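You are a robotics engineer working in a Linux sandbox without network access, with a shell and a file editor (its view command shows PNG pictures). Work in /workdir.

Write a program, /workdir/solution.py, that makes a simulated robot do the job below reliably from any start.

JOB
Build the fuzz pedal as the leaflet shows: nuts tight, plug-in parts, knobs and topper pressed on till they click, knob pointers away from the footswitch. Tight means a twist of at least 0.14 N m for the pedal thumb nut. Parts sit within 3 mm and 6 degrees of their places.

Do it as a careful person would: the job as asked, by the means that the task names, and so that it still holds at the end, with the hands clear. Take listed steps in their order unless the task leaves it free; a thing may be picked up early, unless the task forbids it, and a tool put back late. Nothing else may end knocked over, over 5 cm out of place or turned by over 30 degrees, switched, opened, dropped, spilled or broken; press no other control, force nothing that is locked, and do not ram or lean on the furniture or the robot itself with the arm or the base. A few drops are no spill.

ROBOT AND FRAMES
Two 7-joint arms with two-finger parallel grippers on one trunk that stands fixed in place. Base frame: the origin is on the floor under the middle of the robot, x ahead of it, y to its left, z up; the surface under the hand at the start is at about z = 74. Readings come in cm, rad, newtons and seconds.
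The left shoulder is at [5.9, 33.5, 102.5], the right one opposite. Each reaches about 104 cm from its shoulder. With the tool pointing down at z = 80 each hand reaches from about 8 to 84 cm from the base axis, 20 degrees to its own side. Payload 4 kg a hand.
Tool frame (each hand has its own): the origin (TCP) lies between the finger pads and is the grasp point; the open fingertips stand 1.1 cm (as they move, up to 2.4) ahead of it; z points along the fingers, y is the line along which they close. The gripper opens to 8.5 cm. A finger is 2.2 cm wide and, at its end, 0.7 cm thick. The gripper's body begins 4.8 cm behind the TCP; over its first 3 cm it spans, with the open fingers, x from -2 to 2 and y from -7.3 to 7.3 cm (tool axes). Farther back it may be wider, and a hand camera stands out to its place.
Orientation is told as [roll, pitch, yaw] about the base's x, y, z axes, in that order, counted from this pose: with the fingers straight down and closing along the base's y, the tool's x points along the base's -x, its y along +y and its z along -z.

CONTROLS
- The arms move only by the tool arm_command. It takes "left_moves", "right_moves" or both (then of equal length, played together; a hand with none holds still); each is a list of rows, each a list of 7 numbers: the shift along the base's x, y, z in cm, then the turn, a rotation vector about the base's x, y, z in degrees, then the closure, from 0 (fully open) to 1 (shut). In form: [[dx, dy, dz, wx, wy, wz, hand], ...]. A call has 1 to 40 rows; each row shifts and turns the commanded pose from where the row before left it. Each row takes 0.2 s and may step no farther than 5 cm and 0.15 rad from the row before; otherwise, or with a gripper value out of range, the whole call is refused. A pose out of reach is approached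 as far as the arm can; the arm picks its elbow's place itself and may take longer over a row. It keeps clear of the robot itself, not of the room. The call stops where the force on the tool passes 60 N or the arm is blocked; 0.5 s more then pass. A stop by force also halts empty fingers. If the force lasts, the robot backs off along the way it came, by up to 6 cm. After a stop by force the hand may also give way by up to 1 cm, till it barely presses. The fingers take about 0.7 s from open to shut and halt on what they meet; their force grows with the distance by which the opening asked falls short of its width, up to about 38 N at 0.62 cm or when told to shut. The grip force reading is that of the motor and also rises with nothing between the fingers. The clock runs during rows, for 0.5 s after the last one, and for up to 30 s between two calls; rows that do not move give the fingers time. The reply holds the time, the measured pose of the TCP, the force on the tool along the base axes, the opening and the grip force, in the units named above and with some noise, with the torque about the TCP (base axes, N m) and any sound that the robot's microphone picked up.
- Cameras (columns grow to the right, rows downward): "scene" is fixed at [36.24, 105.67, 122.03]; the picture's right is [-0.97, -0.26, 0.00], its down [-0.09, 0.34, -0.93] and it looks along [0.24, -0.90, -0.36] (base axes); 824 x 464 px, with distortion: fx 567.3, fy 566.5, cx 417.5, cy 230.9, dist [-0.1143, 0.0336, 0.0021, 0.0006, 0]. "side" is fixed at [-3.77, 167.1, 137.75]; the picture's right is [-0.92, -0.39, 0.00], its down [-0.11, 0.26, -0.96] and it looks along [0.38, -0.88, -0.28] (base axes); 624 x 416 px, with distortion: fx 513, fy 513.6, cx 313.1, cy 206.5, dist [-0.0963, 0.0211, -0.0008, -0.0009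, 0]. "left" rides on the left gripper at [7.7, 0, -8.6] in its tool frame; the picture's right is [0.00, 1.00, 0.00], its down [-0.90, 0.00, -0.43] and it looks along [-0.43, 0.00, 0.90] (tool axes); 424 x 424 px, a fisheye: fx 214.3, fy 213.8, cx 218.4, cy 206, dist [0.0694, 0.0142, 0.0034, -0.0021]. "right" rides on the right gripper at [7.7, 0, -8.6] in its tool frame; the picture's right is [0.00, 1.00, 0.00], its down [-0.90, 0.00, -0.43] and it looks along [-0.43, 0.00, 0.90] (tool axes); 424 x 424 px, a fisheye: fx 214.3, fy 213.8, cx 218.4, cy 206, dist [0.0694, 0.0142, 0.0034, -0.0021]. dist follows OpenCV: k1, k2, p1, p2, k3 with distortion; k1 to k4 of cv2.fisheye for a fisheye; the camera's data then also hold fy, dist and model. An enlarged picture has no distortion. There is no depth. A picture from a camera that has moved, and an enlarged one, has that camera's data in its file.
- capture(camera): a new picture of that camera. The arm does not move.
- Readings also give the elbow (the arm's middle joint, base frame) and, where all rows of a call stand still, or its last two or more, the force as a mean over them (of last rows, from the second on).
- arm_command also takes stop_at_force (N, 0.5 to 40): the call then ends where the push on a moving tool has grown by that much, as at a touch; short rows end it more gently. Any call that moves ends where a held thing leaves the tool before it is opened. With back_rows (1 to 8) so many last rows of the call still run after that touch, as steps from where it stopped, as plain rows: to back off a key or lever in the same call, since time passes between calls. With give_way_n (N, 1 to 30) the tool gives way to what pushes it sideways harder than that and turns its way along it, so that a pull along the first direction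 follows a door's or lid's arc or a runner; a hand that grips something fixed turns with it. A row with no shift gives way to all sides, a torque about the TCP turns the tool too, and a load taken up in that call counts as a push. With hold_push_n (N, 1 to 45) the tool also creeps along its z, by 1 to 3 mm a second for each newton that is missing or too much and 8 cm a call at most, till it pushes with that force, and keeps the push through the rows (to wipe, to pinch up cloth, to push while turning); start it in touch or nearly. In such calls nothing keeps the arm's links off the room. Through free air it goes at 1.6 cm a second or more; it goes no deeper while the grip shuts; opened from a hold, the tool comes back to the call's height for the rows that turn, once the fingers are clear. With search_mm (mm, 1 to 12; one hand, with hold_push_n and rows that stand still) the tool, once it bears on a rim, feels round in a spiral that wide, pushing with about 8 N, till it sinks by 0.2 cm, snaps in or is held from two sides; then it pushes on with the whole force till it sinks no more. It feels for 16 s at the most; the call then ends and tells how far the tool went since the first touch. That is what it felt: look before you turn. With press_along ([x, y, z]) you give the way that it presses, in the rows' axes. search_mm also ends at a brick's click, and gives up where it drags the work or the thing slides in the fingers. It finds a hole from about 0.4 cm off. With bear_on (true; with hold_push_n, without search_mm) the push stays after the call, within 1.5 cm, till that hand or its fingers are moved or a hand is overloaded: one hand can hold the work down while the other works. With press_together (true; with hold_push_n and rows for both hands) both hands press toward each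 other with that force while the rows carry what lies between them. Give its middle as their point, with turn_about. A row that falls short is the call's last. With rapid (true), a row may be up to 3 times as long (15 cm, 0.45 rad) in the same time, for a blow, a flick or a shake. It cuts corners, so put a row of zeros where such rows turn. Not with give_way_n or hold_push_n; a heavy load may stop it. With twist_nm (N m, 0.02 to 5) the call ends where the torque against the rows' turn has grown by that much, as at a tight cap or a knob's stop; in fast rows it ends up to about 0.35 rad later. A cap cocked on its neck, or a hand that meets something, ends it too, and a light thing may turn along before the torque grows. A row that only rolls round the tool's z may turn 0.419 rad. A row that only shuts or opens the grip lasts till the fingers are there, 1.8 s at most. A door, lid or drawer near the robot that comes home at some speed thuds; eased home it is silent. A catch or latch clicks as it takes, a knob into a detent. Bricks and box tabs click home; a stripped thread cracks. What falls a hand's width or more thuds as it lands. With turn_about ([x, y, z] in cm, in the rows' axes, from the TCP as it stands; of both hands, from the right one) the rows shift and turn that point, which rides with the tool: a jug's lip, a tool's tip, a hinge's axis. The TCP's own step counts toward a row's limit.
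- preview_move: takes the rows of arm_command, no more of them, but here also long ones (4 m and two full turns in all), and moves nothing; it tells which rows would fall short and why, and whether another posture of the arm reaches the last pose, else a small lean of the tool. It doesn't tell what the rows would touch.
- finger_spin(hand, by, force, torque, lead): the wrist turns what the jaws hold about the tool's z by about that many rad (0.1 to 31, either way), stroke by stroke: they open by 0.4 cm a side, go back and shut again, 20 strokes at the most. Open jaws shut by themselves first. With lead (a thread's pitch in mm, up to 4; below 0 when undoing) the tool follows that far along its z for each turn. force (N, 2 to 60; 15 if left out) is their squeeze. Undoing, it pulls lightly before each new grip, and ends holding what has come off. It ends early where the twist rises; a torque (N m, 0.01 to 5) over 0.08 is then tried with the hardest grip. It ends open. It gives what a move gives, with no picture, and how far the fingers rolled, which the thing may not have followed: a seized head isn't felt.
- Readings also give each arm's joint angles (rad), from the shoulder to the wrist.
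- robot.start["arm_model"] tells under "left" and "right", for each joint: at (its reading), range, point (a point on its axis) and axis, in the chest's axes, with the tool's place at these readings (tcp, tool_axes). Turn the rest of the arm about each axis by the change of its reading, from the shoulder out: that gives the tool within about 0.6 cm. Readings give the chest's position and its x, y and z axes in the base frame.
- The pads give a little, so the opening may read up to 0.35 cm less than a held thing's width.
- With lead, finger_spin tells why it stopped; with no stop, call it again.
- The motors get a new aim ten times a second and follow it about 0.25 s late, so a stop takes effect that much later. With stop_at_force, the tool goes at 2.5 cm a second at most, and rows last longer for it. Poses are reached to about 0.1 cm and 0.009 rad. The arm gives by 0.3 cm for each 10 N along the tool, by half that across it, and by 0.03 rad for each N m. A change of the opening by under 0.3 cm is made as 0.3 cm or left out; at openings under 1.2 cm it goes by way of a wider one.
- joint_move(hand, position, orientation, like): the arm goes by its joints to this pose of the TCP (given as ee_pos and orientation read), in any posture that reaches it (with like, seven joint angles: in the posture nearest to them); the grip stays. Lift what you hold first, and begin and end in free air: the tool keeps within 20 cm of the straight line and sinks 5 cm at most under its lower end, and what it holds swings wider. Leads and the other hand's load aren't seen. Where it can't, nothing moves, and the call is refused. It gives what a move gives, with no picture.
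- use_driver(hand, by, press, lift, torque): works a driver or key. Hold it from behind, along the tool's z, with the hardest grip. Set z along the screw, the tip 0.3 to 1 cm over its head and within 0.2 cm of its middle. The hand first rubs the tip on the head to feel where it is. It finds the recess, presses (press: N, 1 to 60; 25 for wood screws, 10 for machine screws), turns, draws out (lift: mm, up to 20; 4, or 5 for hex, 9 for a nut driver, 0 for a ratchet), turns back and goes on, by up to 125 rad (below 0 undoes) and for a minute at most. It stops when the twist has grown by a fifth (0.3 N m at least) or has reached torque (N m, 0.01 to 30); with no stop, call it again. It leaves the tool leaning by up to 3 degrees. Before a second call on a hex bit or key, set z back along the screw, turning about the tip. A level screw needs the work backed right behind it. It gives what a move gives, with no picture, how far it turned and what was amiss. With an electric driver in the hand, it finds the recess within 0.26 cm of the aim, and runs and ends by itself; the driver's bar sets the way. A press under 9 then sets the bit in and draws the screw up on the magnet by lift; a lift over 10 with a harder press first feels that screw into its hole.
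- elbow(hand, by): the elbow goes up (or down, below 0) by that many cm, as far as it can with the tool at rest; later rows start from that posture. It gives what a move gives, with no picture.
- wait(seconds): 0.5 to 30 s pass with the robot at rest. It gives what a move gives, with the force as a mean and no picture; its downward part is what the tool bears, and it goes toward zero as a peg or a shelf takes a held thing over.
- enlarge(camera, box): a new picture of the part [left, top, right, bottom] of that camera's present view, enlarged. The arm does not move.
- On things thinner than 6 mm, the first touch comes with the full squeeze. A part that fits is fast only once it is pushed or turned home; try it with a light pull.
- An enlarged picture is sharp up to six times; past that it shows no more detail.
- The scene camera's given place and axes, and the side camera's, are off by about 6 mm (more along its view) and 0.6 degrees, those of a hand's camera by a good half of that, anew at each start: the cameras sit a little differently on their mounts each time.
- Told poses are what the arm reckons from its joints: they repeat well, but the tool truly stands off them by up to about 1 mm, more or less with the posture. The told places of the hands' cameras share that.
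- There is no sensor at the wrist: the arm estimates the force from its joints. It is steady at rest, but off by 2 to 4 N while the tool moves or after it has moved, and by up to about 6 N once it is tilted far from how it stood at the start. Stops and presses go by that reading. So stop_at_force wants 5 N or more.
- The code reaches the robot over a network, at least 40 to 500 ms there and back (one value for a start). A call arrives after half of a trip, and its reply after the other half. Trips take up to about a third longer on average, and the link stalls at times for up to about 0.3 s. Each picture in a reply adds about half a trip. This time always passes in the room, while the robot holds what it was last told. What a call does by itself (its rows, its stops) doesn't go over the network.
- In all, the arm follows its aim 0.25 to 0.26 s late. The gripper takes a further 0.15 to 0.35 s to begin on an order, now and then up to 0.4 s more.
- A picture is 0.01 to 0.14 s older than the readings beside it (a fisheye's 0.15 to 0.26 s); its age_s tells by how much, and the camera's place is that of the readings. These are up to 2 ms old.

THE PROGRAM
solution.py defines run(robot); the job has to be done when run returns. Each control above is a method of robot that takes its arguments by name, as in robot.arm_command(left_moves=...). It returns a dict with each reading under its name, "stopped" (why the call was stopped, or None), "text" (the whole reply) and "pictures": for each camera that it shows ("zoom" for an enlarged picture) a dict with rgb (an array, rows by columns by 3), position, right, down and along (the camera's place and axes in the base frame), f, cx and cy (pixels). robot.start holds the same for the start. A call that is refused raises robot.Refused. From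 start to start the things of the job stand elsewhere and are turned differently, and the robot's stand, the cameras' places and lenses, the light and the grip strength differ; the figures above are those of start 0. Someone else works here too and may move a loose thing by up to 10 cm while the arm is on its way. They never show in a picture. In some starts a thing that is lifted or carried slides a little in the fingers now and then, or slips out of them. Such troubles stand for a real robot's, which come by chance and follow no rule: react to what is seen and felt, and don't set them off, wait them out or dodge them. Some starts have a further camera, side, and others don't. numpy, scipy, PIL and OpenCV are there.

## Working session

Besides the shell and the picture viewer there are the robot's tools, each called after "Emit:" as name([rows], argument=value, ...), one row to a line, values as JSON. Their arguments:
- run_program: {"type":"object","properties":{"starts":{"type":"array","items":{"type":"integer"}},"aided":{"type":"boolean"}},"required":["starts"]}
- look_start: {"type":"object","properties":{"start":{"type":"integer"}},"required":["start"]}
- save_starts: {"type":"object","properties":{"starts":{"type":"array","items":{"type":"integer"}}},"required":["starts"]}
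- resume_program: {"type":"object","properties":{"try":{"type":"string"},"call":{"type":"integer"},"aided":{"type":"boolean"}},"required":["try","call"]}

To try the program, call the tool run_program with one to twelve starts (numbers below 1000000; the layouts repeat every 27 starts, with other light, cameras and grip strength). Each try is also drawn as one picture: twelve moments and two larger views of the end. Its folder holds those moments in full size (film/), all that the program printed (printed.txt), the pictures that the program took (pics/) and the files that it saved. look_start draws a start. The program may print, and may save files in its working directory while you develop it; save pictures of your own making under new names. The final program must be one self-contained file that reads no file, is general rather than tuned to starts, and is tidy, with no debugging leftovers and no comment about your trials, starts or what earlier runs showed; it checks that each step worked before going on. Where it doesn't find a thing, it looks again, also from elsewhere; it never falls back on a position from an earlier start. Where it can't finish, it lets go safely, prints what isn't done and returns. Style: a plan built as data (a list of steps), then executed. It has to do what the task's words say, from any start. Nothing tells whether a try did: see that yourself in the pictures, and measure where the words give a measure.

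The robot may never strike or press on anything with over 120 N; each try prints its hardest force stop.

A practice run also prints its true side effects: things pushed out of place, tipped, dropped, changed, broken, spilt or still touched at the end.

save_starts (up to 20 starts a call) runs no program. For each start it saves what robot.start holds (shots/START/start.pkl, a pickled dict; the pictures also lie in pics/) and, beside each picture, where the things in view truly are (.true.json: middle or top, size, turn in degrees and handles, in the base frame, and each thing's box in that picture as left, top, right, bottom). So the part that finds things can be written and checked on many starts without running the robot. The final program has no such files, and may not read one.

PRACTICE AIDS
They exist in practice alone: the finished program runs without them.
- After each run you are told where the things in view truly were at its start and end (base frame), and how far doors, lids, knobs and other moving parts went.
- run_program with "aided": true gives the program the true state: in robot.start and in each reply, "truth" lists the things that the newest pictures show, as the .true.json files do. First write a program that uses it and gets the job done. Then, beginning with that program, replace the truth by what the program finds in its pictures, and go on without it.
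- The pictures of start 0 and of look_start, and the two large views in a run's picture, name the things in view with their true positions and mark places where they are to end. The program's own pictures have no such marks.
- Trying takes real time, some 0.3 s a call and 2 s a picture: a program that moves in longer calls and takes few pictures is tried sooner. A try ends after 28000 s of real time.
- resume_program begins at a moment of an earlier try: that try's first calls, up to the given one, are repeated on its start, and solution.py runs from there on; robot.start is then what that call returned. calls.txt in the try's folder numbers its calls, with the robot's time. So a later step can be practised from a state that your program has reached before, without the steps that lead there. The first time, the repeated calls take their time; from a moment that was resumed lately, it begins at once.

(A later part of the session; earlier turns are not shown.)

```bash
cd /workdir && sed -n 1,290p src/p70_builder.py
```

```text
# ---------------------------------------------------------------------------- building the pedal

NUT_PITCH_MM, NUT_TORQUE = 0.8, 0.2
EASY_STRETCH = 71.3
ATTEMPTS = 8
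PUSHES, YIELD, GIVE = (6, 9, 12, 16, 20, 24, 28, 33, 39, 45), 0.019, 0.02
LEAN_PLAY, POINTER_PLAY = 3.5 * DEG, 2.5 * DEG
OUTLINE = lattice(1, 0, 1) * [8.5, 6.75, 0]

# What shows the pedal's pose, by the last big part put on, and the tips that stand through the face plate.
SIGHTS = {kind: Shape(marks=kind.shape.drawn + posts, bulk=kind.shape.solid + posts, step=0.12)
          for kind, posts in ((BASE, []), (BOARD, BASE.shape.drawn[1:]), (FACE, []))}
TIPS = {kind: Shape([Cone(radius, FACE_TOP + 0.3, top - bevel, rims=(False, True))], [Ring(radius - bevel, top)], step=0.03)
        for kinds, radius, top, bevel in (([NUT], 0.215, POST_TOP, 0.085), (KNOBS, 0.3, 5.61, 0.1), ([TOPPER], 0.5, 5.88, 0.12))
        for kind in kinds}

# A transistor's can mirrors what is around it, so its lean is told from how its lid stands over its socket.
LID, SOCKET, LID_LEVER = Shape(marks=[Ring(0.45, 0.54)], step=0.04), Shape([Cone(0.6, -1.2, -0.6)], step=0.04), 1.4


@dataclass
class Step:
    """One line of the plan. seat is the part's place in the pedal, lead_in how far above it the two first meet."""
    action: str
    kind: Kind = None
    seat: tuple = (0, 0, 0)
    lead_in: float = 0.0

    def __str__(self):
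        return self.action.replace("_", " ") + (f" the {self.kind.name}" if self.kind else "")


class Builder(Handler):
    """Carries out the steps of a plan."""

    def __init__(self, rig):
        super().__init__(rig)
        self.pedal_home, self.wanted = None, []

    def seat_of(self, step):
        return self.bench.pedal @ pose(step.seat)

    # Getting a part to its seat.

    def standing(self, step, height):
        """The loose part that a trouble has left in the step's seat, at most so high over it, if there is one."""
        kind, seat = step.kind, self.seat_of(step)
        for thing in (thing for thing in self.bench.loose if thing.kind is kind):
            off = inv(seat) @ nearest_alike(kind, thing.pose, seat)
            upright = angle(off[:3, 2], Z) < (2 if kind in PLATES else 12) * DEG
            aligned = abs(rotvec(off)[2]) < (40 * thing.aligned if kind in KNOBS else 8) * DEG
            if upright and aligned and np.hypot(*off[:2, 3]) < 0.4 and off[2, 3] < height:
                return thing
        return None

    def choose(self, step, seats, leaning, begun):
        """Of the parts of a kind the handiest one, its next move and whether that ends at the seat."""
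        things = [thing for thing in self.bench.loose if thing.kind is step.kind]
        for thing in sorted(things, key=lambda thing: (thing is not begun, not thing.sure, gap(thing.pose, self.bench.pedal))):
            covers = thing.kind in PLATES and np.linalg.norm(flat(thing.place - self.bench.pedal[:3, 3])) < 11
            move, final = Planner(self.bench, thing).route([self.bench.ready[thing.kind]] if covers else seats, leaning)
            if move:
                return thing, move, final and not covers
        self.bench.loose, self.last_seen = [thing for thing in self.bench.loose if thing not in things], None
        raise Trouble(f"there is no way to take hold of the {step.kind.name}" if things else f"no {step.kind.name} is to be seen")

    def fetch(self, step, leaning=in_good_view, spare=0.0):
        """Gets a part into a hand in such a way that it can go to its seat."""
        thing = None
        for _ in range(5):
            seats = seat_poses(step.kind, shifted(self.seat_of(step), spare * Z))
            thing, move, final = self.choose(step, seats, leaning, thing)
            if final and step.kind in PLATES:
                self.hover(shifted(move.target, (step.lead_in - 2) * Z), move)
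                self.sight_pedal(move.hand)
            self.pick_up(thing, move)
            if final:
                return move
            thing = self.set_down(move.hand, move.target)
        raise Trouble(f"the {step.kind.name} does not come to lie the right way")

    def sight_pedal(self, hand, place=None):
        """Measures the pedal's pose afresh from where the hand is, with a closer look at a place in it."""
        bench = self.bench
        host = [kind for kind, _ in bench.built if kind in SIGHTS][-1]
        views = [bench.picture(hand, at(bench.pedal, host.shape.skin), 0.8, [host, BASE])]
        if place is not None:
            views.append(bench.picture(hand, at(bench.pedal, place), 2.2, [host, BASE]))
        result = refit(views, SIGHTS[host], bench.pedal, (0.2, 0.4, 0.7), (0.5, 0.5, 0.1, 0.004, 0.004, 0.1))
        if result.score < 0.4:
            bench.astray = True
            raise Trouble("the pedal is no longer where it was")
        anchor = at(result.pose, POST_TOP * Z if place is None else place)
        bench.pedal = turned(result.pose, turn_between(result.pose[:3, 2], Z), anchor)
        return views[-1]

    def sight_seat(self, hand, step, over):
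        """The seat's pose, as seen with the part held just beside it."""
        back = -unit(flat(over[:3, 0]))
        mouth = np.add(step.seat, (step.lead_in + step.kind.shape.skin[:, 2].min()) * Z)
        hand.travel(shifted(over, 2.2 * back))
        views = [self.sight_pedal(hand, mouth)]
        if step.kind in TIPS:
            aside = max((back * 7, np.cross(Z, back) * 5, np.cross(back, Z) * 5), key=lambda way: -hand.strain(shifted(over, way)))
            hand.slide(shifted(over, aside), rest=3)
            views.append(self.bench.picture(hand, at(self.bench.pedal, mouth), 1.5, [FACE, BASE, BOARD]))
            views[0].screens = [screen for screen in views[0].screens if screen[0] is not BOARD.shape]
            foot = self.bench.pedal @ pose([*step.seat[:2], 0])
            result = refit(views, TIPS[step.kind], foot, (0.08, 0.15, 0.25), (0.15, 0.15, 0.2, 1e-4, 1e-4, 1e-4))
            if result.score > 0.4:
                return shifted(self.seat_of(step), flat(result.pose[:3, 3] - foot[:3, 3]))
        return self.seat_of(step)

    def line_up(self, step, move):
        """Brings the held part just over its seat; gives the tool's pose with the part seated."""
        hand, load = move.hand, move.hand.load
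        planned = nearest_alike(step.kind, self.seat_of(step), move.target)
        top = max(at(thing.pose, thing.kind.shape.skin)[:, 2].max() for thing in self.bench.in_pedal)
        rise = top + 1.0 - at(planned, step.kind.hull)[:, 2].min()
        over = shifted(planned @ inv(load.held), rise * Z)
        if hand.burdened:
            hand.travel(over)
        seat = self.seat_of(step) if hand.burdened else self.sight_seat(hand, step, over)
        self.look_at_load(hand)
        tool = nearest_alike(step.kind, seat, hand.pose @ load.held) @ inv(load.held)
        hand.slide(shifted(tool, rise * Z))
        if rise > step.lead_in + 2 and self.descend(hand, shifted(tool, (step.lead_in + 1.2) * Z), 8) > 0.4:
            raise Trouble(f"the {step.kind.name} met something on its way to its seat")
        self.steady(hand, shifted(tool, (step.lead_in + 0.4) * Z))
        return tool

    def wiggle(self, hand, radius, push=TOUCH):
        """Presses down while moving about a little, so that a part finds its way."""
        start, middle = hand.aim, (hand.aim @ hand.load.held if hand.load else hand.aim)[:3, 3]
        poses = []
        for k in range(1, 17):
            swing = min(1, k / 3, (16 - k) / 3)
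            T = turned(start, swing * 0.4 * DEG * np.sin(0.53 * k) * Z, middle)
            poses.append(shifted(T, swing * radius * np.array([np.sin(1.31 * k), np.sin(0.83 * k), 0])))
        hand.follow(poses, hold_push_n=push, press_along=DOWNWARD)

    def work_in(self, hand, tool, enough, radii=(0.1, 0.15, 0.15, 0.2, 0.25, 0.2)):
        """Lowers the held part; tells whether the tool got within enough of the given pose."""
        for radius in radii:
            self.sink(hand, tool)
            if hand.pose[2, 3] - tool[2, 3] > enough:
                self.wiggle(hand, radius)
            if not pinches(hand, hand.load.grip):
                raise Trouble(f"the {hand.load.kind.name} has left the fingers")
            if hand.pose[2, 3] - tool[2, 3] <= enough:
                return True
        return False

    def look_at_seat(self, hand, step, within):
        """Notes where a part that has just been let go stands; it has to be within so much of its seat."""
        shape, seat, big = step.kind.shape, self.seat_of(step), step.kind in PLATES
        self.last_seen = seat[:3, 3]
        hand.slide(shifted(hand.aim, 2.5 * Z), rest=3)
        view = self.bench.picture(hand, at(seat, shape.skin), 1.0, [BASE, BOARD] if big else [])
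        result = refit([view], shape, seat, (0.2, 0.4, 0.7) if big else (0.15, 0.35), (0.4, 0.4, 0.1, 0.01, 0.01, 0.05))
        if result.points > 20 and (result.score < 0.3 or gap(result.pose, seat) > within):
            raise Trouble(f"the {step.kind.name} does not sit in its seat")
        thing = Thing(step.kind, pose(result.pose[:3, 3], seat[:3, :3]))
        self.bench.loose.append(thing)
        return thing

    def inspect(self, step):
        """Looks at a small part in its seat from three sides and gives its pose in the seat's frame."""
        kind, middle = step.kind, self.seat_of(step)[:3, 3]
        hand = self.bench.nearer_hand(middle)
        views = self.bench.pictures(hand, middle, kind.shape.radius + 1, [(-3, 7, 17), (-3, -7, 17), (5, 0, 17)], [kind])
        self.sight_pedal(hand)
        seat, shifts = self.seat_of(step), (0.4, 0.4, 0.3)
        if kind is TRANSISTOR:
            result = refit(views, LID, seat, (0.15, 0.3, 0.45), (*shifts, 1e-4, 1e-4, 1e-4))
            for view in views:
                view.screens.append((Shape(bulk=[Cone(0.58, -0.6, 0.6)]), result.pose))
            socket = refit(views, SOCKET, seat, (0.15, 0.3), (*shifts, 1e-4, 1e-4, 1e-4))
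            lean = turn_between(Z, flat(result.pose[:3, 3] - socket.pose[:3, 3]) + LID_LEVER * Z)
            result.pose = turned(result.pose, lean, result.pose[:3, 3])
        else:
            result = refit(views, kind.shape, seat, (0.12, 0.25, 0.4, 0.6), (*shifts, 0.3, 0.3, 1e-4 if kind.round else 0.1))
        turn = pointer_of(views, result.pose) if kind in KNOBS else 0.0
        if result.score < 0.35 or turn is None:
            raise Trouble(f"the {kind.name} is not to be made out in its seat")
        return inv(seat) @ result.pose @ pose(axes=rot(turn * Z))

    def set_right(self, step, off):
        """Takes hold of a part that sits askew by off, turns its pointer home and rocks it upright."""
        part = Thing(step.kind, self.seat_of(step))
        planner = Planner(self.bench, part, [t for t in self.bench.things if t.kind in PLATES or gap(t.pose, part.pose) > 0.9])
        picks = [(grip, axes, opening, costs + 100 * abs(np.cross(grip.jaw, off[:3, 2])[2]))
                 for grip, axes, opening, costs in planner.picks(part.pose)]
        move = planner.transfer(sorted(picks, key=lambda pick: pick[3].min()), [part.pose])
        if move is None:
            raise Trouble(f"no hand can take the {step.kind.name} in its seat")
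        hand = move.hand
        self.hover(part.pose, move)
        self.sight_pedal(hand, step.seat)
        part.pose = self.seat_of(step)
        self.take_hold(part, move)
        foot, back = part.place - Z, -part.pose[:3, :3] @ rotvec(off)
        home = turned(hand.aim, np.clip(back[2], -0.3, 0.3) * (step.kind in KNOBS) * Z, foot)
        hand.slide(home)
        hand.follow([turned(home, share * flat(back), foot) for share in (0.3, 0.6, 0.6, 0.6, 0.3, 0)], rest=2)
        self.let_go(hand)

    def note_built(self, step):
        seat = self.seat_of(step)
        self.bench.loose = [thing for thing in self.bench.loose if thing.kind is not step.kind or gap(thing.pose, seat) > 1.5]
        self.bench.built.append((step.kind, pose(step.seat)))
        self.last_seen = None

    # Push fits.

    @property
    def clicked(self):
        return self.rig.heard("snap", "click")

    def push_home(self, hand, home, trial, limit):
        """Pushes down ever harder till it clicks, then eases off; tells how far the tool stayed above home.

        home is the tool's height with the part right in. The push stays within trial till the part is felt to
        sink, then within limit. Under a push the arm yields away from its shoulder, so it is drawn back by as much.
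        """
        start, aim, heights, idle = hand.pose[:3, 3], hand.aim, [hand.pose[2, 3]], hand.reading("force") / 2
        for before, push in itertools.pairwise(PUSHES):
            sinks = heights[-1] < home + 0.3 or len(heights) > 1 and heights[-1] < heights[1] - 0.08
            if self.clicked or push > (limit if sinks else min(trial, limit)) or heights[-1] < home - 0.4:
                break
            astray = flat(start - hand.pose[:3, 3] + GIVE * (hand.reading("force") - idle))
            back = YIELD * (push - before) * unit(flat(hand.shoulder - start)) + 0.7 * astray
            hand.follow([shifted(hand.aim, back)], 4, hold_push_n=push, press_along=DOWNWARD)
            heights.append(hand.pose[2, 3])
        if len(heights) > 1:
            hand.follow([shifted(hand.aim, flat(aim[:3, 3] - hand.aim[:3, 3]))], 4, hold_push_n=TOUCH, press_along=DOWNWARD)
        return heights[-1] - home

    def plug_in(self, step):
        """Sets a part into its seat and pushes no harder than it keeps its place in the fingers; gives the hand."""
        move = self.fetch(step)
        hand = move.hand
        tool = self.line_up(step, move)
        self.sink(hand, tool)
        for trial, radius in ((16, 0.1), (16, 0.15), (20, 0.2), (24, 0.25), (28, None)):
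            short = self.push_home(hand, tool[2, 3], trial, 16 if step.kind in TIPS else 33)
            if self.clicked or short < 0.55 * step.lead_in:
                break
            if radius is None:
                raise Trouble(f"the {step.kind.name} does not find its way in")
            self.wiggle(hand, radius)
        self.let_go(hand)
        return hand

    def push_with_fingertips(self, step, thing):
        """Presses on a part that stands in its seat but has not clicked."""
        top = np.array([*thing.place[:2], self.seat_of(step)[2, 3] + step.kind.shape.skin[:, 2].max()])
        ways = []
        for hand, tilt in itertools.product(self.rig.hands, np.arange(0, 36, 5) * DEG):
            axes = tool_axes(yaw_of(top - hand.shoulder), tilt)
            tool = pose(top - axes @ [-PAD_HALF * (tilt > 0), 0, tip_of(0)], axes)
            ways.append((hand.strain(shifted(tool, HOVER * Z)) + 2 * tilt + 0.02 * gap(hand.pose, tool), hand, tool))
        _, hand, tool = min(ways, key=lambda way: way[0])
        hand.set_opening(0, now=False)
        hand.travel(shifted(tool, HOVER * Z))
        self.bench.loose.remove(thing)
        self.steady(hand, shifted(tool, 1.2 * Z))
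        self.sink(hand, shifted(tool, -0.2 * Z))
        for push in (33, PUSHES[-1]):
            self.push_home(hand, tool[2, 3], push, push)
            if not self.clicked:
                self.wiggle(hand, 0.2, 26)
                self.wiggle(hand, 0.1)
        hand.slide(shifted(hand.aim, 2.5 * Z), 0.9)
        hand.set_opening(3)
        if not self.clicked:
            self.look_at_seat(hand, step, 0.8)
            raise Trouble(f"the {step.kind.name} does not click home")

    # Nuts.

    def spin(self, hand, by, **options):
        """Spins the nut in the fingers along its thread and gives what the robot tells of it."""
        text = self.rig.call("finger_spin", hand=hand.name, by=by, lead=NUT_PITCH_MM * np.sign(by), **options)["text"]
        hand.aim = hand.pose
        return text

    def take_on_post(self, step, nut):
```

```bash
cd /workdir && sed -n 290,540p src/p70_builder.py
```

```text
    def take_on_post(self, step, nut):
        """Takes hold of a nut that was left on its post and eases it; gives the hand and its pose with the nut tight."""
        nut.pose = level(nut.pose)
        planner = Planner(self.bench, nut)
        move = planner.transfer(planner.picks(nut.pose), [nut.pose], straight_down)
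        if move is None:
            raise Trouble("no hand can take the nut on its post")
        hand = move.hand
        self.hover(nut.pose, move)
        self.bench.loose.remove(nut)
        self.last_seen = nut.place
        self.confirm(hand, nut)
        self.take_hold(nut, move)
        tool = shifted(hand.aim, (self.seat_of(step)[2, 3] - nut.place[2]) * Z)
        self.spin(hand, -2)
        hand.set_opening(0)
        return hand, tool

    # The actions of the plan.

    def get_ready(self, _step):
        for hand in self.rig.hands:
            hand.calibrate()

    def take_stock(self, _step):
        self.bench.take_stock(self.wanted)

    def lay(self, step):
        """Lowers a part onto its posts or into its place and lets go."""
        if not self.standing(step, 0.3):
            spare = 0.5 if step.kind is SPACER else 0.0
            move = self.fetch(step, spare=spare)
            tool = self.line_up(step, move)
            if not self.work_in(move.hand, shifted(tool, spare * Z), min(0.4, 0.4 * step.lead_in)):
                raise Trouble(f"the {step.kind.name} does not go into its seat")
            if not spare:
                self.work_in(move.hand, shifted(tool, -0.1 * Z), 0.2, (0.1, 0.15))
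            self.let_go(move.hand)
            self.look_at_seat(move.hand, step, 1.0 if step.kind in PLATES else 0.6)
        self.note_built(step)

    def press(self, step):
        """Sets a part into its seat and presses till it clicks."""
        thing = self.standing(step, 0.4)
        hand = None if thing else self.plug_in(step)
        if not self.clicked:
            self.push_with_fingertips(step, thing or self.look_at_seat(hand, step, 0.8))
        self.note_built(step)

    def tuck_in(self, step):
        """Lowers a part into its cradle and pushes it down."""
        move = self.fetch(step)
        tool = self.line_up(step, move)
        if not self.work_in(move.hand, tool, 0.4 * step.lead_in):
            raise Trouble(f"the {step.kind.name} does not go into its cradle")
        self.push_home(move.hand, tool[2, 3], 20, 20)
        self.let_go(move.hand)
        self.last_seen = self.seat_of(step)[:3, 3]
        off = self.inspect(step)
        if angle(off[:3, 2], Z) > 5 * DEG or np.linalg.norm(off[:3, 3]) > 0.4:
            raise Trouble(f"the {step.kind.name} lies askew in its cradle")
        self.note_built(step)

    def straighten(self, step):
        """Sees that a part that has clicked stands upright, a knob with its pointer away from the footswitch."""
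        off = self.inspect(step)
        if angle(off[:3, 2], Z) > LEAN_PLAY or abs(rotvec(off)[2]) > (POINTER_PLAY if step.kind in KNOBS else LEAN_PLAY):
            self.set_right(step, off)
            if swivel(self.inspect(step), np.eye(4)) > 4.5 * DEG:
                raise Trouble(f"the {step.kind.name} still sits askew")

    def screw(self, step):
        """Sets a nut on its post and spins it down till it is tight."""
        if self.stretch(self.seat_of(step)[:3, 3]) > EASY_STRETCH + 0.7:
            self.pedal_home = self.bench.pedal if self.pedal_home is None else self.pedal_home
            self.slide_pedal(self.berth(step), 0.6)
        if nut := self.standing(step, step.lead_in - 0.2):
            hand, tool = self.take_on_post(step, nut)
        else:
            move = self.fetch(step, straight_down)
            hand, tool = move.hand, self.line_up(step, move)
            if not (self.work_in(hand, tool, step.lead_in - 0.42, (0.1, 0.15, 0.2)) or self.work_in(hand, tool, step.lead_in - 0.27)):
                raise Trouble("the nut does not go onto its post")
        hand.load, self.last_seen = None, self.seat_of(step)[:3, 3]
        for _ in range(4):
            text = self.spin(hand, 25, torque=NUT_TORQUE)
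            if "stopped" in text:
                break
        short = hand.pose[2, 3] - tool[2, 3]
        self.let_go(hand)
        if "torque asked for" not in text or short > 0.45:
            raise Trouble("the nut did not come tight on the face plate")
        self.look_at_seat(hand, step, 0.6)
        self.note_built(step)

    def make_room(self, _step):
        self.clear_way(self.bench.pedal)

    def slide_back(self, _step):
        if self.pedal_home is not None:
            self.slide_pedal(self.pedal_home, 2.0)

    # Bringing the posts within reach of an upright hand.

    def stretch(self, place):
        return min(hand.forearm(place + 5.5 * Z, -Z)[1] for hand in self.rig.hands)

    def track(self, T, margin):
        """The part of the bench that the pedal passes over on its way to the pose T."""
        corners = np.concatenate([at(S, OUTLINE) for S in [self.bench.pedal] + straight(self.bench.pedal, T, 5)])
        return cv2.dilate(paint(np.zeros(EXTENT, np.uint8), corners, 1), disc(margin)) > 0

    def berth(self, step):
        """A place on the mat where an upright hand reaches the step's post, and the other bare ones if it can."""
        bench, ranked = self.bench, []
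        bare = [(*xy, step.seat[2]) for xy in POSTS if not any(k is NUT and np.allclose(T[:2, 3], xy) for k, T in bench.built)]
        for dx, dy, yaw in itertools.product(np.arange(-20, 1, 0.5), np.arange(-24, 25, 1.0), np.array([0, -12, 12, -25, 25]) * DEG):
            T = shifted(turned(bench.pedal, yaw * Z, bench.pedal[:3, 3]), [dx, dy, 0])
            if (abs(at(inv(bench.mat.pose) @ T, OUTLINE)[:, :2]) < MAT_HALF).all():
                beyond = [max(0.0, self.stretch(at(T, seat)) - EASY_STRETCH) for seat in [step.seat] + bare]
                if beyond[0] < 0.6:
                    ranked.append((np.hypot(dx, dy) + 25 * abs(yaw) + sum(min(15 * b, 12) for b in beyond), T))
        fixed = bench.heights(bench.fixtures + [t for t in bench.loose if t.kind in PLATES]) > bench.mat.place[2] + 0.2
        best = (np.inf, None)
        for cost, T in sorted(ranked, key=lambda entry: entry[0]):
            if cost < best[0] and not (self.track(T, 0.35) & fixed).any():
                best = min(best, (cost + 3 * len(self.in_the_way(T)), T), key=lambda entry: entry[0])
        if best[1] is None:
            raise Trouble("there is no room to bring the pedal within reach")
        return best[1]

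    def in_the_way(self, T):
        track = self.track(T, 0.6)
        return [thing for thing in self.bench.loose if track[cells(at(thing.pose, thing.kind.shape.skin))].any()]

    def hemmed_in(self, thing, T):
        """Whether the closed pedal, in the pose T, would leave the fingers too little room to take a small part."""
        if thing.kind in PLATES or (abs(at(inv(T), thing.place)[:2]) > np.add(PLATES[BASE][0], 7)).any():
            return False
        around = [t for t in self.bench.loose + self.bench.fixtures if t is not thing]
        picks = Planner(self.bench, thing, around + [Thing(kind, T) for kind in (BASE, BOARD, FRAME, FACE)]).picks(thing.pose)
        return not picks or picks[0][3].min() > 6

    def clear_way(self, T):
        """Moves aside the small parts that the pedal would meet on its way to the pose T, or hem in there."""
        for thing in list(self.bench.loose):
            if thing in self.bench.loose and thing.kind not in PLATES and (thing in self.in_the_way(T) or self.hemmed_in(thing, T)):
                move, _ = Planner(self.bench, thing).route([], None, self.track(T, 5))
                if move:
                    self.pick_up(thing, move)
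                    self.set_down(move.hand, move.target)

    def slide_pedal(self, T, within):
        """Clears the way and slides the pedal over the mat by its handle, to within so much of the pose T."""
        bench = self.bench
        self.clear_way(T)
        face = Thing(FACE, bench.pedal)
        planner = Planner(bench, face, [t for t in bench.things if t.kind is not FACE] + Planner.bulk_of(face))
        move = planner.transfer(planner.picks(face.pose), [T])
        if move is None:
            raise Trouble("no hand can slide the pedal by its handle")
        hand = move.hand
        self.hover(face.pose, move)
        self.sight_pedal(hand)
        face.pose = bench.pedal
        self.take_hold(face, move)
        held = inv(hand.pose) @ face.pose
        hand.drag(shifted(T, (face.pose[2, 3] - T[2, 3]) * Z) @ inv(held))
        bench.pedal = level(shifted(hand.pose @ held, (face.pose[2, 3] - (hand.pose @ held)[2, 3]) * Z))
        self.let_go(hand)
        hand.follow([], 2)
        self.sight_pedal(hand)
        if np.linalg.norm(flat(bench.pedal[:3, 3] - T[:3, 3])) > within:
            raise Trouble("the pedal did not slide all the way")

    # Going through the plan.

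    def restock(self, step, kinds):
        """Looks for the pedal if it has strayed and for lacking parts of these kinds, first where one was last seen."""
        bench = self.bench
        small = [kind for kind in bench.lacking(self.wanted, kinds) if kind not in PLATES]
        if small and self.last_seen is not None:
            seat = self.seat_of(step)[:3, 3]
            with suppress(OutOfReach):
                bench.examine(self.last_seen, small, height=seat[2] + 0.3 if np.linalg.norm(flat(seat - self.last_seen)) < 1 else None)
        if bench.astray or bench.lacking(self.wanted, kinds):
            bench.take_stock(self.wanted)

    def perform(self, step, later):
        """Does a step, beginning it again after a trouble; tells whether it is done."""
        self.wanted = [each.kind for each in (step, *later) if each.lead_in]
        for attempt in range(ATTEMPTS):
            try:
                self.free_hands()
                self.rig.sounds = ""
                if self.bench.pedal is not None:
                    self.restock(step, set(self.wanted) if attempt else [step.kind])
                getattr(self, step.action)(step)
                return True
            except Trouble as trouble:
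                print(f"Trying to {step}: {trouble}.")
        return False

    def withdraw(self):
        with suppress(Trouble):
            self.free_hands()
        for hand in sorted(self.rig.hands, key=lambda hand: hand.pose[2, 3]):
            with suppress(Trouble):
                hand.go_over(hand.home)


def push_fit(kind, seat, lead_in):
    return [Step("press", kind, seat, lead_in), Step("straighten", kind, seat)]


PLAN = [Step("get_ready"),
        Step("take_stock"),
        *(Step("lay", SPACER, (*xy, 0.6), POST_TOP) for xy in POSTS),
        Step("lay", BOARD, lead_in=POST_TOP - 1.2),
        *push_fit(MODULE, (*MODULE_SOCKET, 2.61), 0.5),
        *push_fit(TRANSISTOR, (*SOCKETS[0], 2.56), 0.5),
        *push_fit(TRANSISTOR, (*SOCKETS[1], 2.56), 0.5),
        Step("tuck_in", BATTERY, (*CRADLE, 2.21), 0.6),
        Step("make_room"),
        Step("lay", FRAME, lead_in=1.4),
        Step("lay", FACE, lead_in=1.9),
        *(Step("screw", NUT, (*xy, FACE_TOP + 0.6), POST_TOP - FACE_TOP) for xy in POSTS[::-1]),
        Step("slide_back"),
        *push_fit(TOPPER, (*FOOTSWITCH, 5.7), 0.8),
        *push_fit(BLACK_KNOB, (*POTS[0], 5.5), 1.0),
        *push_fit(TEAL_KNOB, (*POTS[1], 5.5), 1.0),
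        *push_fit(RED_KNOB, (*POTS[2], 5.5), 1.0)]


def run(robot):
    builder, undone = Builder(Rig(robot)), []
    for number, step in enumerate(PLAN):
        if builder.perform(step, PLAN[number + 1:]):
            continue
        if step.action != "straighten":
            undone += PLAN[number:]
            break
        undone.append(step)
    builder.withdraw()
    print("Not done: " + "; ".join(map(str, undone)) + "." if undone else "The pedal is built.")
```

```bash
cd /workdir && cat src/p20_fit.py src/p22_recognise.py
```

```text
# ---------------------------------------------------------------------------- fitting shapes to pictures

class View:
    """An enlarged picture of a hand camera, with the poses of the camera and the tool."""

    def __init__(self, picture, camera, tool, opening):
        self.rgb, self.camera, self.tool, self.opening = picture["rgb"], camera, tool, opening
        self.f, self.centre = picture["f"], np.array([picture["cx"], picture["cy"]])
        self.size = np.array(self.rgb.shape[1::-1])
        self.image = cv2.GaussianBlur(np.sqrt(self.rgb.astype(np.float32) + 8) * 20, (0, 0), 0.9)
        self.screens = [(gripper_shape(opening), tool)]
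        self.edge_maps = {}

    @property
    def eye(self):
        return self.camera[:3, 3]

    def pixels(self, points):
        p = (points - self.eye) @ self.camera[:3, :3]
        return self.f * p[..., :2] / np.maximum(p[..., 2:], 0.1) + self.centre

    def rays(self, pixels):
        p = (np.asarray(pixels, float) - self.centre) / self.f
        return unit(np.concatenate([p, np.ones_like(p[..., :1])], -1) @ self.camera[:3, :3].T)

    def on_level(self, pixels, z):
        d = self.rays(pixels)
        return self.eye + d * (z - self.eye[2]) / d[..., 2:]

    def sample(self, pixels, image=None):
        grid = np.asarray(pixels, np.float32).reshape(len(pixels), -1, 2)
        out = cv2.remap(self.image if image is None else image, grid, None, cv2.INTER_LINEAR,
                        borderMode=cv2.BORDER_REPLICATE)
        return out.reshape(*pixels.shape[:-1], -1)

    def shows(self, points, margin=4):
        uv = self.pixels(points)
        seen = ((uv > margin) & (uv < self.size - margin)).all(-1)
        for shape, T in self.screens:
            back = inv(T)
            seen &= ~shape.hides(at(back, points), at(back, self.eye), 0.04)
        return seen

    def outline(self, shape, T, rough=False):
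        """The shape's visible edge points: in space, in the picture, and their normals in the picture."""
        points, along = shape.edges(at(inv(T), self.eye), rough)
        points, along = at(T, points), along @ T[:3, :3].T
        uv = self.pixels(points)
        tangent = self.pixels(points + 0.01 * along) - uv
        seen = self.shows(points)
        return points[seen], uv[seen], unit(tangent[seen] @ [[0, 1], [-1, 0]])

    def find_edges(self, uv, normals, reach):
        """For each point, how far along its normal the likeliest edge lies, and its contrast."""
        steps = np.arange(-int(reach) - 2, int(reach) + 3.0)
        tangents = normals @ [[0, 1], [-1, 0]]
        strip = uv[:, None] + steps[:, None] * normals[:, None]
        profile = sum(self.sample(strip + s * tangents[:, None]) for s in (-1.5, 0, 1.5)) / 3
        slope = np.linalg.norm(profile[:, 2:] - profile[:, :-2], axis=2) / 2
        mid, before, after = slope[:, 1:-1], slope[:, :-2], slope[:, 2:]
        peak = (mid >= before) & (mid > after)
        worth = peak * mid / (mid + 2 * FAINT) * np.exp(-(steps[2:-2] / reach) ** 2)
        rows, best = np.arange(len(uv)), worth.argmax(1)
        m, b, a = mid[rows, best], before[rows, best], after[rows, best]
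        offset = steps[2:-2][best] + np.clip((a - b) / (4 * m - 2 * a - 2 * b + 1e-6), -0.5, 0.5)
        return offset, m * peak[rows, best]

    def edge_map(self, radius):
        """For eight directions of the normal, how firm an edge lies within radius pixels of each pixel."""
        radius = int(np.clip(round(radius), 1, 12))
        if radius not in self.edge_maps:
            gx, gy = (cv2.Sobel(self.image, cv2.CV_32F, *order, scale=1 / 8) for order in ((1, 0), (0, 1)))
            xx, xy, yy = (cv2.blur((a * b).sum(2), (3, 3)) for a, b in ((gx, gx), (gx, gy), (gy, gy)))
            disc = cv2.getStructuringElement(cv2.MORPH_ELLIPSE, (radius | 1, radius | 1))
            layers = []
            for a in np.arange(8) * np.pi / 4:
                lead = np.maximum((xx - yy) * np.cos(a) + 2 * xy * np.sin(a) - 0.3 * (xx + yy), 0) / 0.7
                firm = cv2.dilate(firmness(np.sqrt(lead)).astype(np.float32), disc)
                layers.append(255 * cv2.GaussianBlur(firm, (0, 0), radius / 2))
            self.edge_maps = {radius: np.array(layers, np.uint8)}
        return self.edge_maps[radius]

    def motion(self, points, normals):
        """How many pixels each point goes along its normal for a shift by 1 cm along x, y and z."""
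        p = (points - self.eye) @ self.camera[:3, :3]
        inward = -(normals * p[:, :2]).sum(1, keepdims=True) / p[:, 2:]
        return self.f / p[:, 2:] * np.concatenate([normals, inward], 1) @ self.camera[:3, :3].T


FAINT = 4.0


@dataclass
class Fit:
    pose: np.ndarray
    score: float
    points: int


def firmness(contrast):
    return contrast ** 2 / (contrast ** 2 + FAINT ** 2)


def match(view, shape, T, reach):
    """Edge matches of a shape in a view: points, their motion, their misses in pixels, their weights."""
    points, uv, normals = view.outline(shape, T)
    if not len(points):
        return points, points, np.zeros(0), np.zeros(0)
    miss, contrast = view.find_edges(uv, normals, reach)
    return points, view.motion(points, normals), miss, firmness(contrast)


def fit(views, shape, T, reach=0.2, slack=(1, 1, 1, 1, 1, 1), prior=None):
    """Moves the shape till its edges lie on the pictures' edges.

    reach is how far off (cm) it may be at first; slack is how far it may differ from the prior
    along and about x, y and z. A list of shapes gives one for each view.
    """
    shapes = shape if isinstance(shape, list) else [shape] * len(views)
    prior = T if prior is None else prior
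    scale = np.mean([v.f / np.linalg.norm(v.eye - T[:3, 3]) for v in views])
    stiffness = np.diag(16 / np.square(slack))
    for pixels in np.geomspace(max(reach * scale, 3), 2, 7):
        points, motion, miss, firm = map(np.concatenate, zip(*(match(*p, T, pixels) for p in zip(views, shapes))))
        J = np.concatenate([motion, np.cross(points - T[:3, 3], motion)], 1)
        off = np.concatenate([prior[:3, 3] - T[:3, 3], rotvec(prior[:3, :3] @ T[:3, :3].T)])
        step = np.zeros(6)
        for width in (0.6, 0.4, 0.3):
            weight = firm / (1 + ((miss - J @ step) / max(width * pixels, 0.8)) ** 2) ** 2
            H = J.T @ (J * weight[:, None]) + stiffness
            step = np.linalg.solve(H, J.T @ (weight * miss) + stiffness @ off)
        T = pose(T[:3, 3] + step[:3], rot(step[3:]) @ T[:3, :3])
    return Fit(T, *agreement(views, shapes, T))


def refit(views, shape, T, reaches, slack):
    """The best of several fits near a known pose, each begun with another reach."""
    fits = [fit(views, shape, fit(views, shape, T, reach, slack).pose, 0.07, slack, T) for reach in reaches]
    return max(fits, key=lambda result: result.score)


def agreement(views, shapes, T):
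    """The share of the visible edge points that lie on an edge, and how many are visible."""
    shapes = shapes if isinstance(shapes, list) else [shapes] * len(views)
    _, _, miss, firm = map(np.concatenate, zip(*(match(*p, T, 3) for p in zip(views, shapes))))
    return float((firm * np.exp(-(miss / 1.8) ** 2)).sum() / max(len(miss), 1)), len(miss)


def lattice(xy, z, step):
    """Shifts of up to xy sideways and z upward or downward."""
    ranges = [np.arange(-int(r / step), int(r / step) + 1) * step for r in (xy, xy, z)]
    return np.stack(np.meshgrid(*ranges), -1).reshape(-1, 3)


def scan(views, shape, poses, shifts, tolerance):
    """Tries each pose with each shift; gives for each pose its best score and place, the best first."""
    shapes = shape if isinstance(shape, list) else [shape] * len(views)
    middle = poses[0][:3, 3]
    tables = []
    for view in views:
        moves = np.round(view.pixels(middle + shifts) - view.pixels(middle)).astype(int).clip(-200, 200)
        pad = int(abs(moves).max())
        edges = np.pad(view.edge_map(tolerance * view.f / np.linalg.norm(view.eye - middle)), ((0, 0), (pad, pad), (pad, pad)))
        moves, which = np.unique(moves @ [1, edges.shape[2]], return_inverse=True)
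        tables.append((edges, pad, moves, which))
    found = []
    for T in poses:
        total, count = np.zeros(len(shifts)), 4
        for view, shape, (edges, pad, moves, which) in zip(views, shapes, tables):
            _, uv, normals = view.outline(shape, T, rough=True)
            layer = np.round(np.arctan2(normals[:, 1], normals[:, 0]) * 8 / np.pi).astype(int) % 8
            index = np.ravel_multi_index((layer, *(np.round(uv).astype(int) + pad).T[::-1]), edges.shape)
            total += edges.ravel()[index[:, None] + moves].sum(0, dtype=np.uint32)[which]
            count += len(uv)
        found.append((total.max() / count / 255, shifted(T, shifts[total.argmax()])))
    return sorted(found, key=lambda entry: -entry[0])


# ---------------------------------------------------------------------------- telling what a thing is

def colour_masks(rgb):
    hsv = cv2.cvtColor(np.atleast_3d(rgb).astype(np.float32).reshape(len(rgb), -1, 3) / 255, cv2.COLOR_RGB2HSV)
    hue, rich, bright = np.moveaxis(hsv.reshape(rgb.shape), -1, 0)

    def hues(low, high):
        return (hue - low) % 360 < high - low

    return {"red": hues(-25, 12) & (rich > 0.42), "orange": hues(0, 27) & (rich > 0.48),
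            "gold": hues(25, 75) & ((rich > 0.6) | (bright > 0.93) & (hue > 44)),
            "wood": hues(20, 50) & (rich > 0.27) & (rich < 0.68), "green": hues(95, 160) & (rich > 0.25),
            "teal": hues(155, 194) & (rich > 0.3), "blue": hues(194, 230) & (rich > 0.27),
            "pale": (rich < 0.27) & (bright > 0.45), "dark": (bright < 0.2) | (rich < 0.27) & (bright < 0.5)}


def colour_share(views, kind, T):
    """How much of a part's outline is filled with its own colours."""
    if not kind.colours:
        return 1.0
    shares = []
    for view in views:
        points = at(T, 0.8 * kind.shape.skin)
        points = points[view.shows(points)]
        if len(points):
            masks = colour_masks(view.sample(view.pixels(points), view.rgb))
            shares.append(np.any([masks[c] for c in kind.colours], 0).mean())
    return float(np.mean(shares)) if shares else 0.0


def attitudes(kind):
    """Ways to be turned, some 18 degrees apart, leaving out those that look the same."""
    found = []
    for tilt in np.arange(0, 91 if kind.same and kind.round else 181, 18) * DEG:
        yaws = np.linspace(0, 2 * np.pi, max(1, round(22 * np.sin(tilt))), endpoint=False)
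        rolls = [0] if kind.round else np.arange(0, 180, 18) * DEG
        if tilt < 91 * DEG or len(kind.same) < 2:
            found += [rot(yaw * Z) @ rot(tilt * Y) @ rot(roll * Z) for yaw in yaws for roll in rolls]
    return found


def pointer_of(views, T):
    """The turn of a knob's white pointer about the knob's axis, or None if it is not seen."""
    yaws = np.arange(0, 360, 1.5) * DEG
    spokes = at(T, np.linspace(0.3, 0.85, 8)[:, None] * np.array([heading(yaw) for yaw in yaws])[:, None] + 0.9 * Z)
    views = [view for view in views if unit(view.eye - T[:3, 3]) @ T[:3, 2] > 0.2 and view.shows(spokes.reshape(-1, 3)).mean() > 0.8]
    if not views:
        return None
    pale = np.mean([np.quantile(view.sample(view.pixels(spokes)).min(2), 0.3, axis=1) for view in views], 0)
    ridge = ndimage.gaussian_filter1d(pale - ndimage.median_filter(pale, 41, mode="wrap"), 2.5, mode="wrap")
    if ridge.max() < 12:
        return None
    yaw, along, across = yaws[ridge.argmax()], np.linspace(0.2, 0.84, 17), np.linspace(-0.2, 0.2, 41)
    strip = at(T, along[:, None, None] * heading(yaw) + across[:, None] * heading(yaw + np.pi / 2) + 0.9 * Z)
    slopes = []
    for view in views:
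        pale = view.sample(view.pixels(strip)).min(2)
        low, high = np.quantile(pale, [0.25, 0.85], axis=1, keepdims=True)
        white = np.clip(2.5 * (pale - low) / (high - low + 1e-6) - 1, 1e-6, 1)
        middles = white @ across / white.sum(1)
        slopes += list((middles[9:] - middles[:-9]) / (along[9] - along[0]))
    return float(wrap(yaw + np.clip(np.median(slopes), -0.15, 0.15)))


def hint_share(views, kind, T):
    """How well pins, legs, a pointer or a nut's bore show where the pose has them; a half where nothing tells."""
    if kind is NUT:
        share, points = agreement(views, BORE, T)
        return share if points > 40 else 0.5
    if kind in KNOBS:
        return 0.5 if pointer_of(views, T) is None else 1.0
    hints = Shape(bulk=kind.shape.solid, hints=kind.shape.hints, step=0.03)
    if sum(len(view.outline(hints, T, rough=True)[0]) for view in views) < 20:
        return 0.5
    return scan(views, hints, [T], np.zeros((1, 3)), 0.1)[0][0]


def settle(views, kind, T, reach=0.2):
    """Fits a small part from a rough pose; the score also counts its hints and colours."""
    slack = (1, 1, 1, 0.5, 0.5, 0.5)
    result = fit(views, kind.shape, fit(views, kind.shape, T, reach, slack).pose, 0.08, slack)
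    rough = scan(views, kind.shape, [result.pose], np.zeros((1, 3)), 0.07)[0][0]
    result.score = (result.score + rough) / 2 * (0.85 + 0.3 * hint_share(views, kind, result.pose))
    result.score *= min(1, 0.4 + 1.5 * colour_share(views, kind, result.pose))
    return result


def best_fit(views, kind, place):
    """The best fit of one kind of small part near a place, however it is turned."""
    size = kind.shape.radius
    step = max(0.13, 0.085 * size)
    found = scan(views, kind.shape, [pose(place, axes) for axes in attitudes(kind)], lattice(0.6 + 0.5 * size, 1.0, step), 1.25 * step)
    best = max((settle(views, kind, T, 1.5 * step) for _, T in found[:4]), key=lambda result: result.score)
    if best.score > 0.4 and len(kind.same) < 2:
        waist, turns = (np.mean(BARRELS[kind][1:]), [2]) if kind.round else (0, [1, 2, 3])
        rivals = [best.pose @ turned(np.eye(4), quarters * np.pi / 2 * Y, waist * Z) for quarters in turns]
        best = max([best] + [settle(views, kind, T, 0.15) for T in rivals], key=lambda result: result.score)
    if 0.4 < best.score < 0.72:
        nearby = [best.pose @ pose(axes=rot(turn)) for turn in lattice(11, 0 if kind.round else 11, 5) * DEG]
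        found = scan(views, kind.shape, nearby, lattice(0.3, 0.5, 0.06), 0.07)
        best = max([best] + [settle(views, kind, T, 0.08) for _, T in found[:3]], key=lambda result: result.score)
    return best


def recognise(views, place, kinds):
    """The kinds that the small part near a place could be, with their fits, the likeliest first."""
    around = place + lattice(1.2, 0, 0.15)
    seen = colour_masks(np.concatenate([view.sample(view.pixels(around), view.rgb) for view in views]))
    fits = []
    for kind in kinds:
        if not kind.colours or seen[kind.colours[0]].mean() > 0.06:
            fits.append((kind, best_fit(views, kind, place)))
            if fits[-1][1].score > 0.72:
                break
    return sorted(fits, key=lambda entry: -entry[1].score)
```

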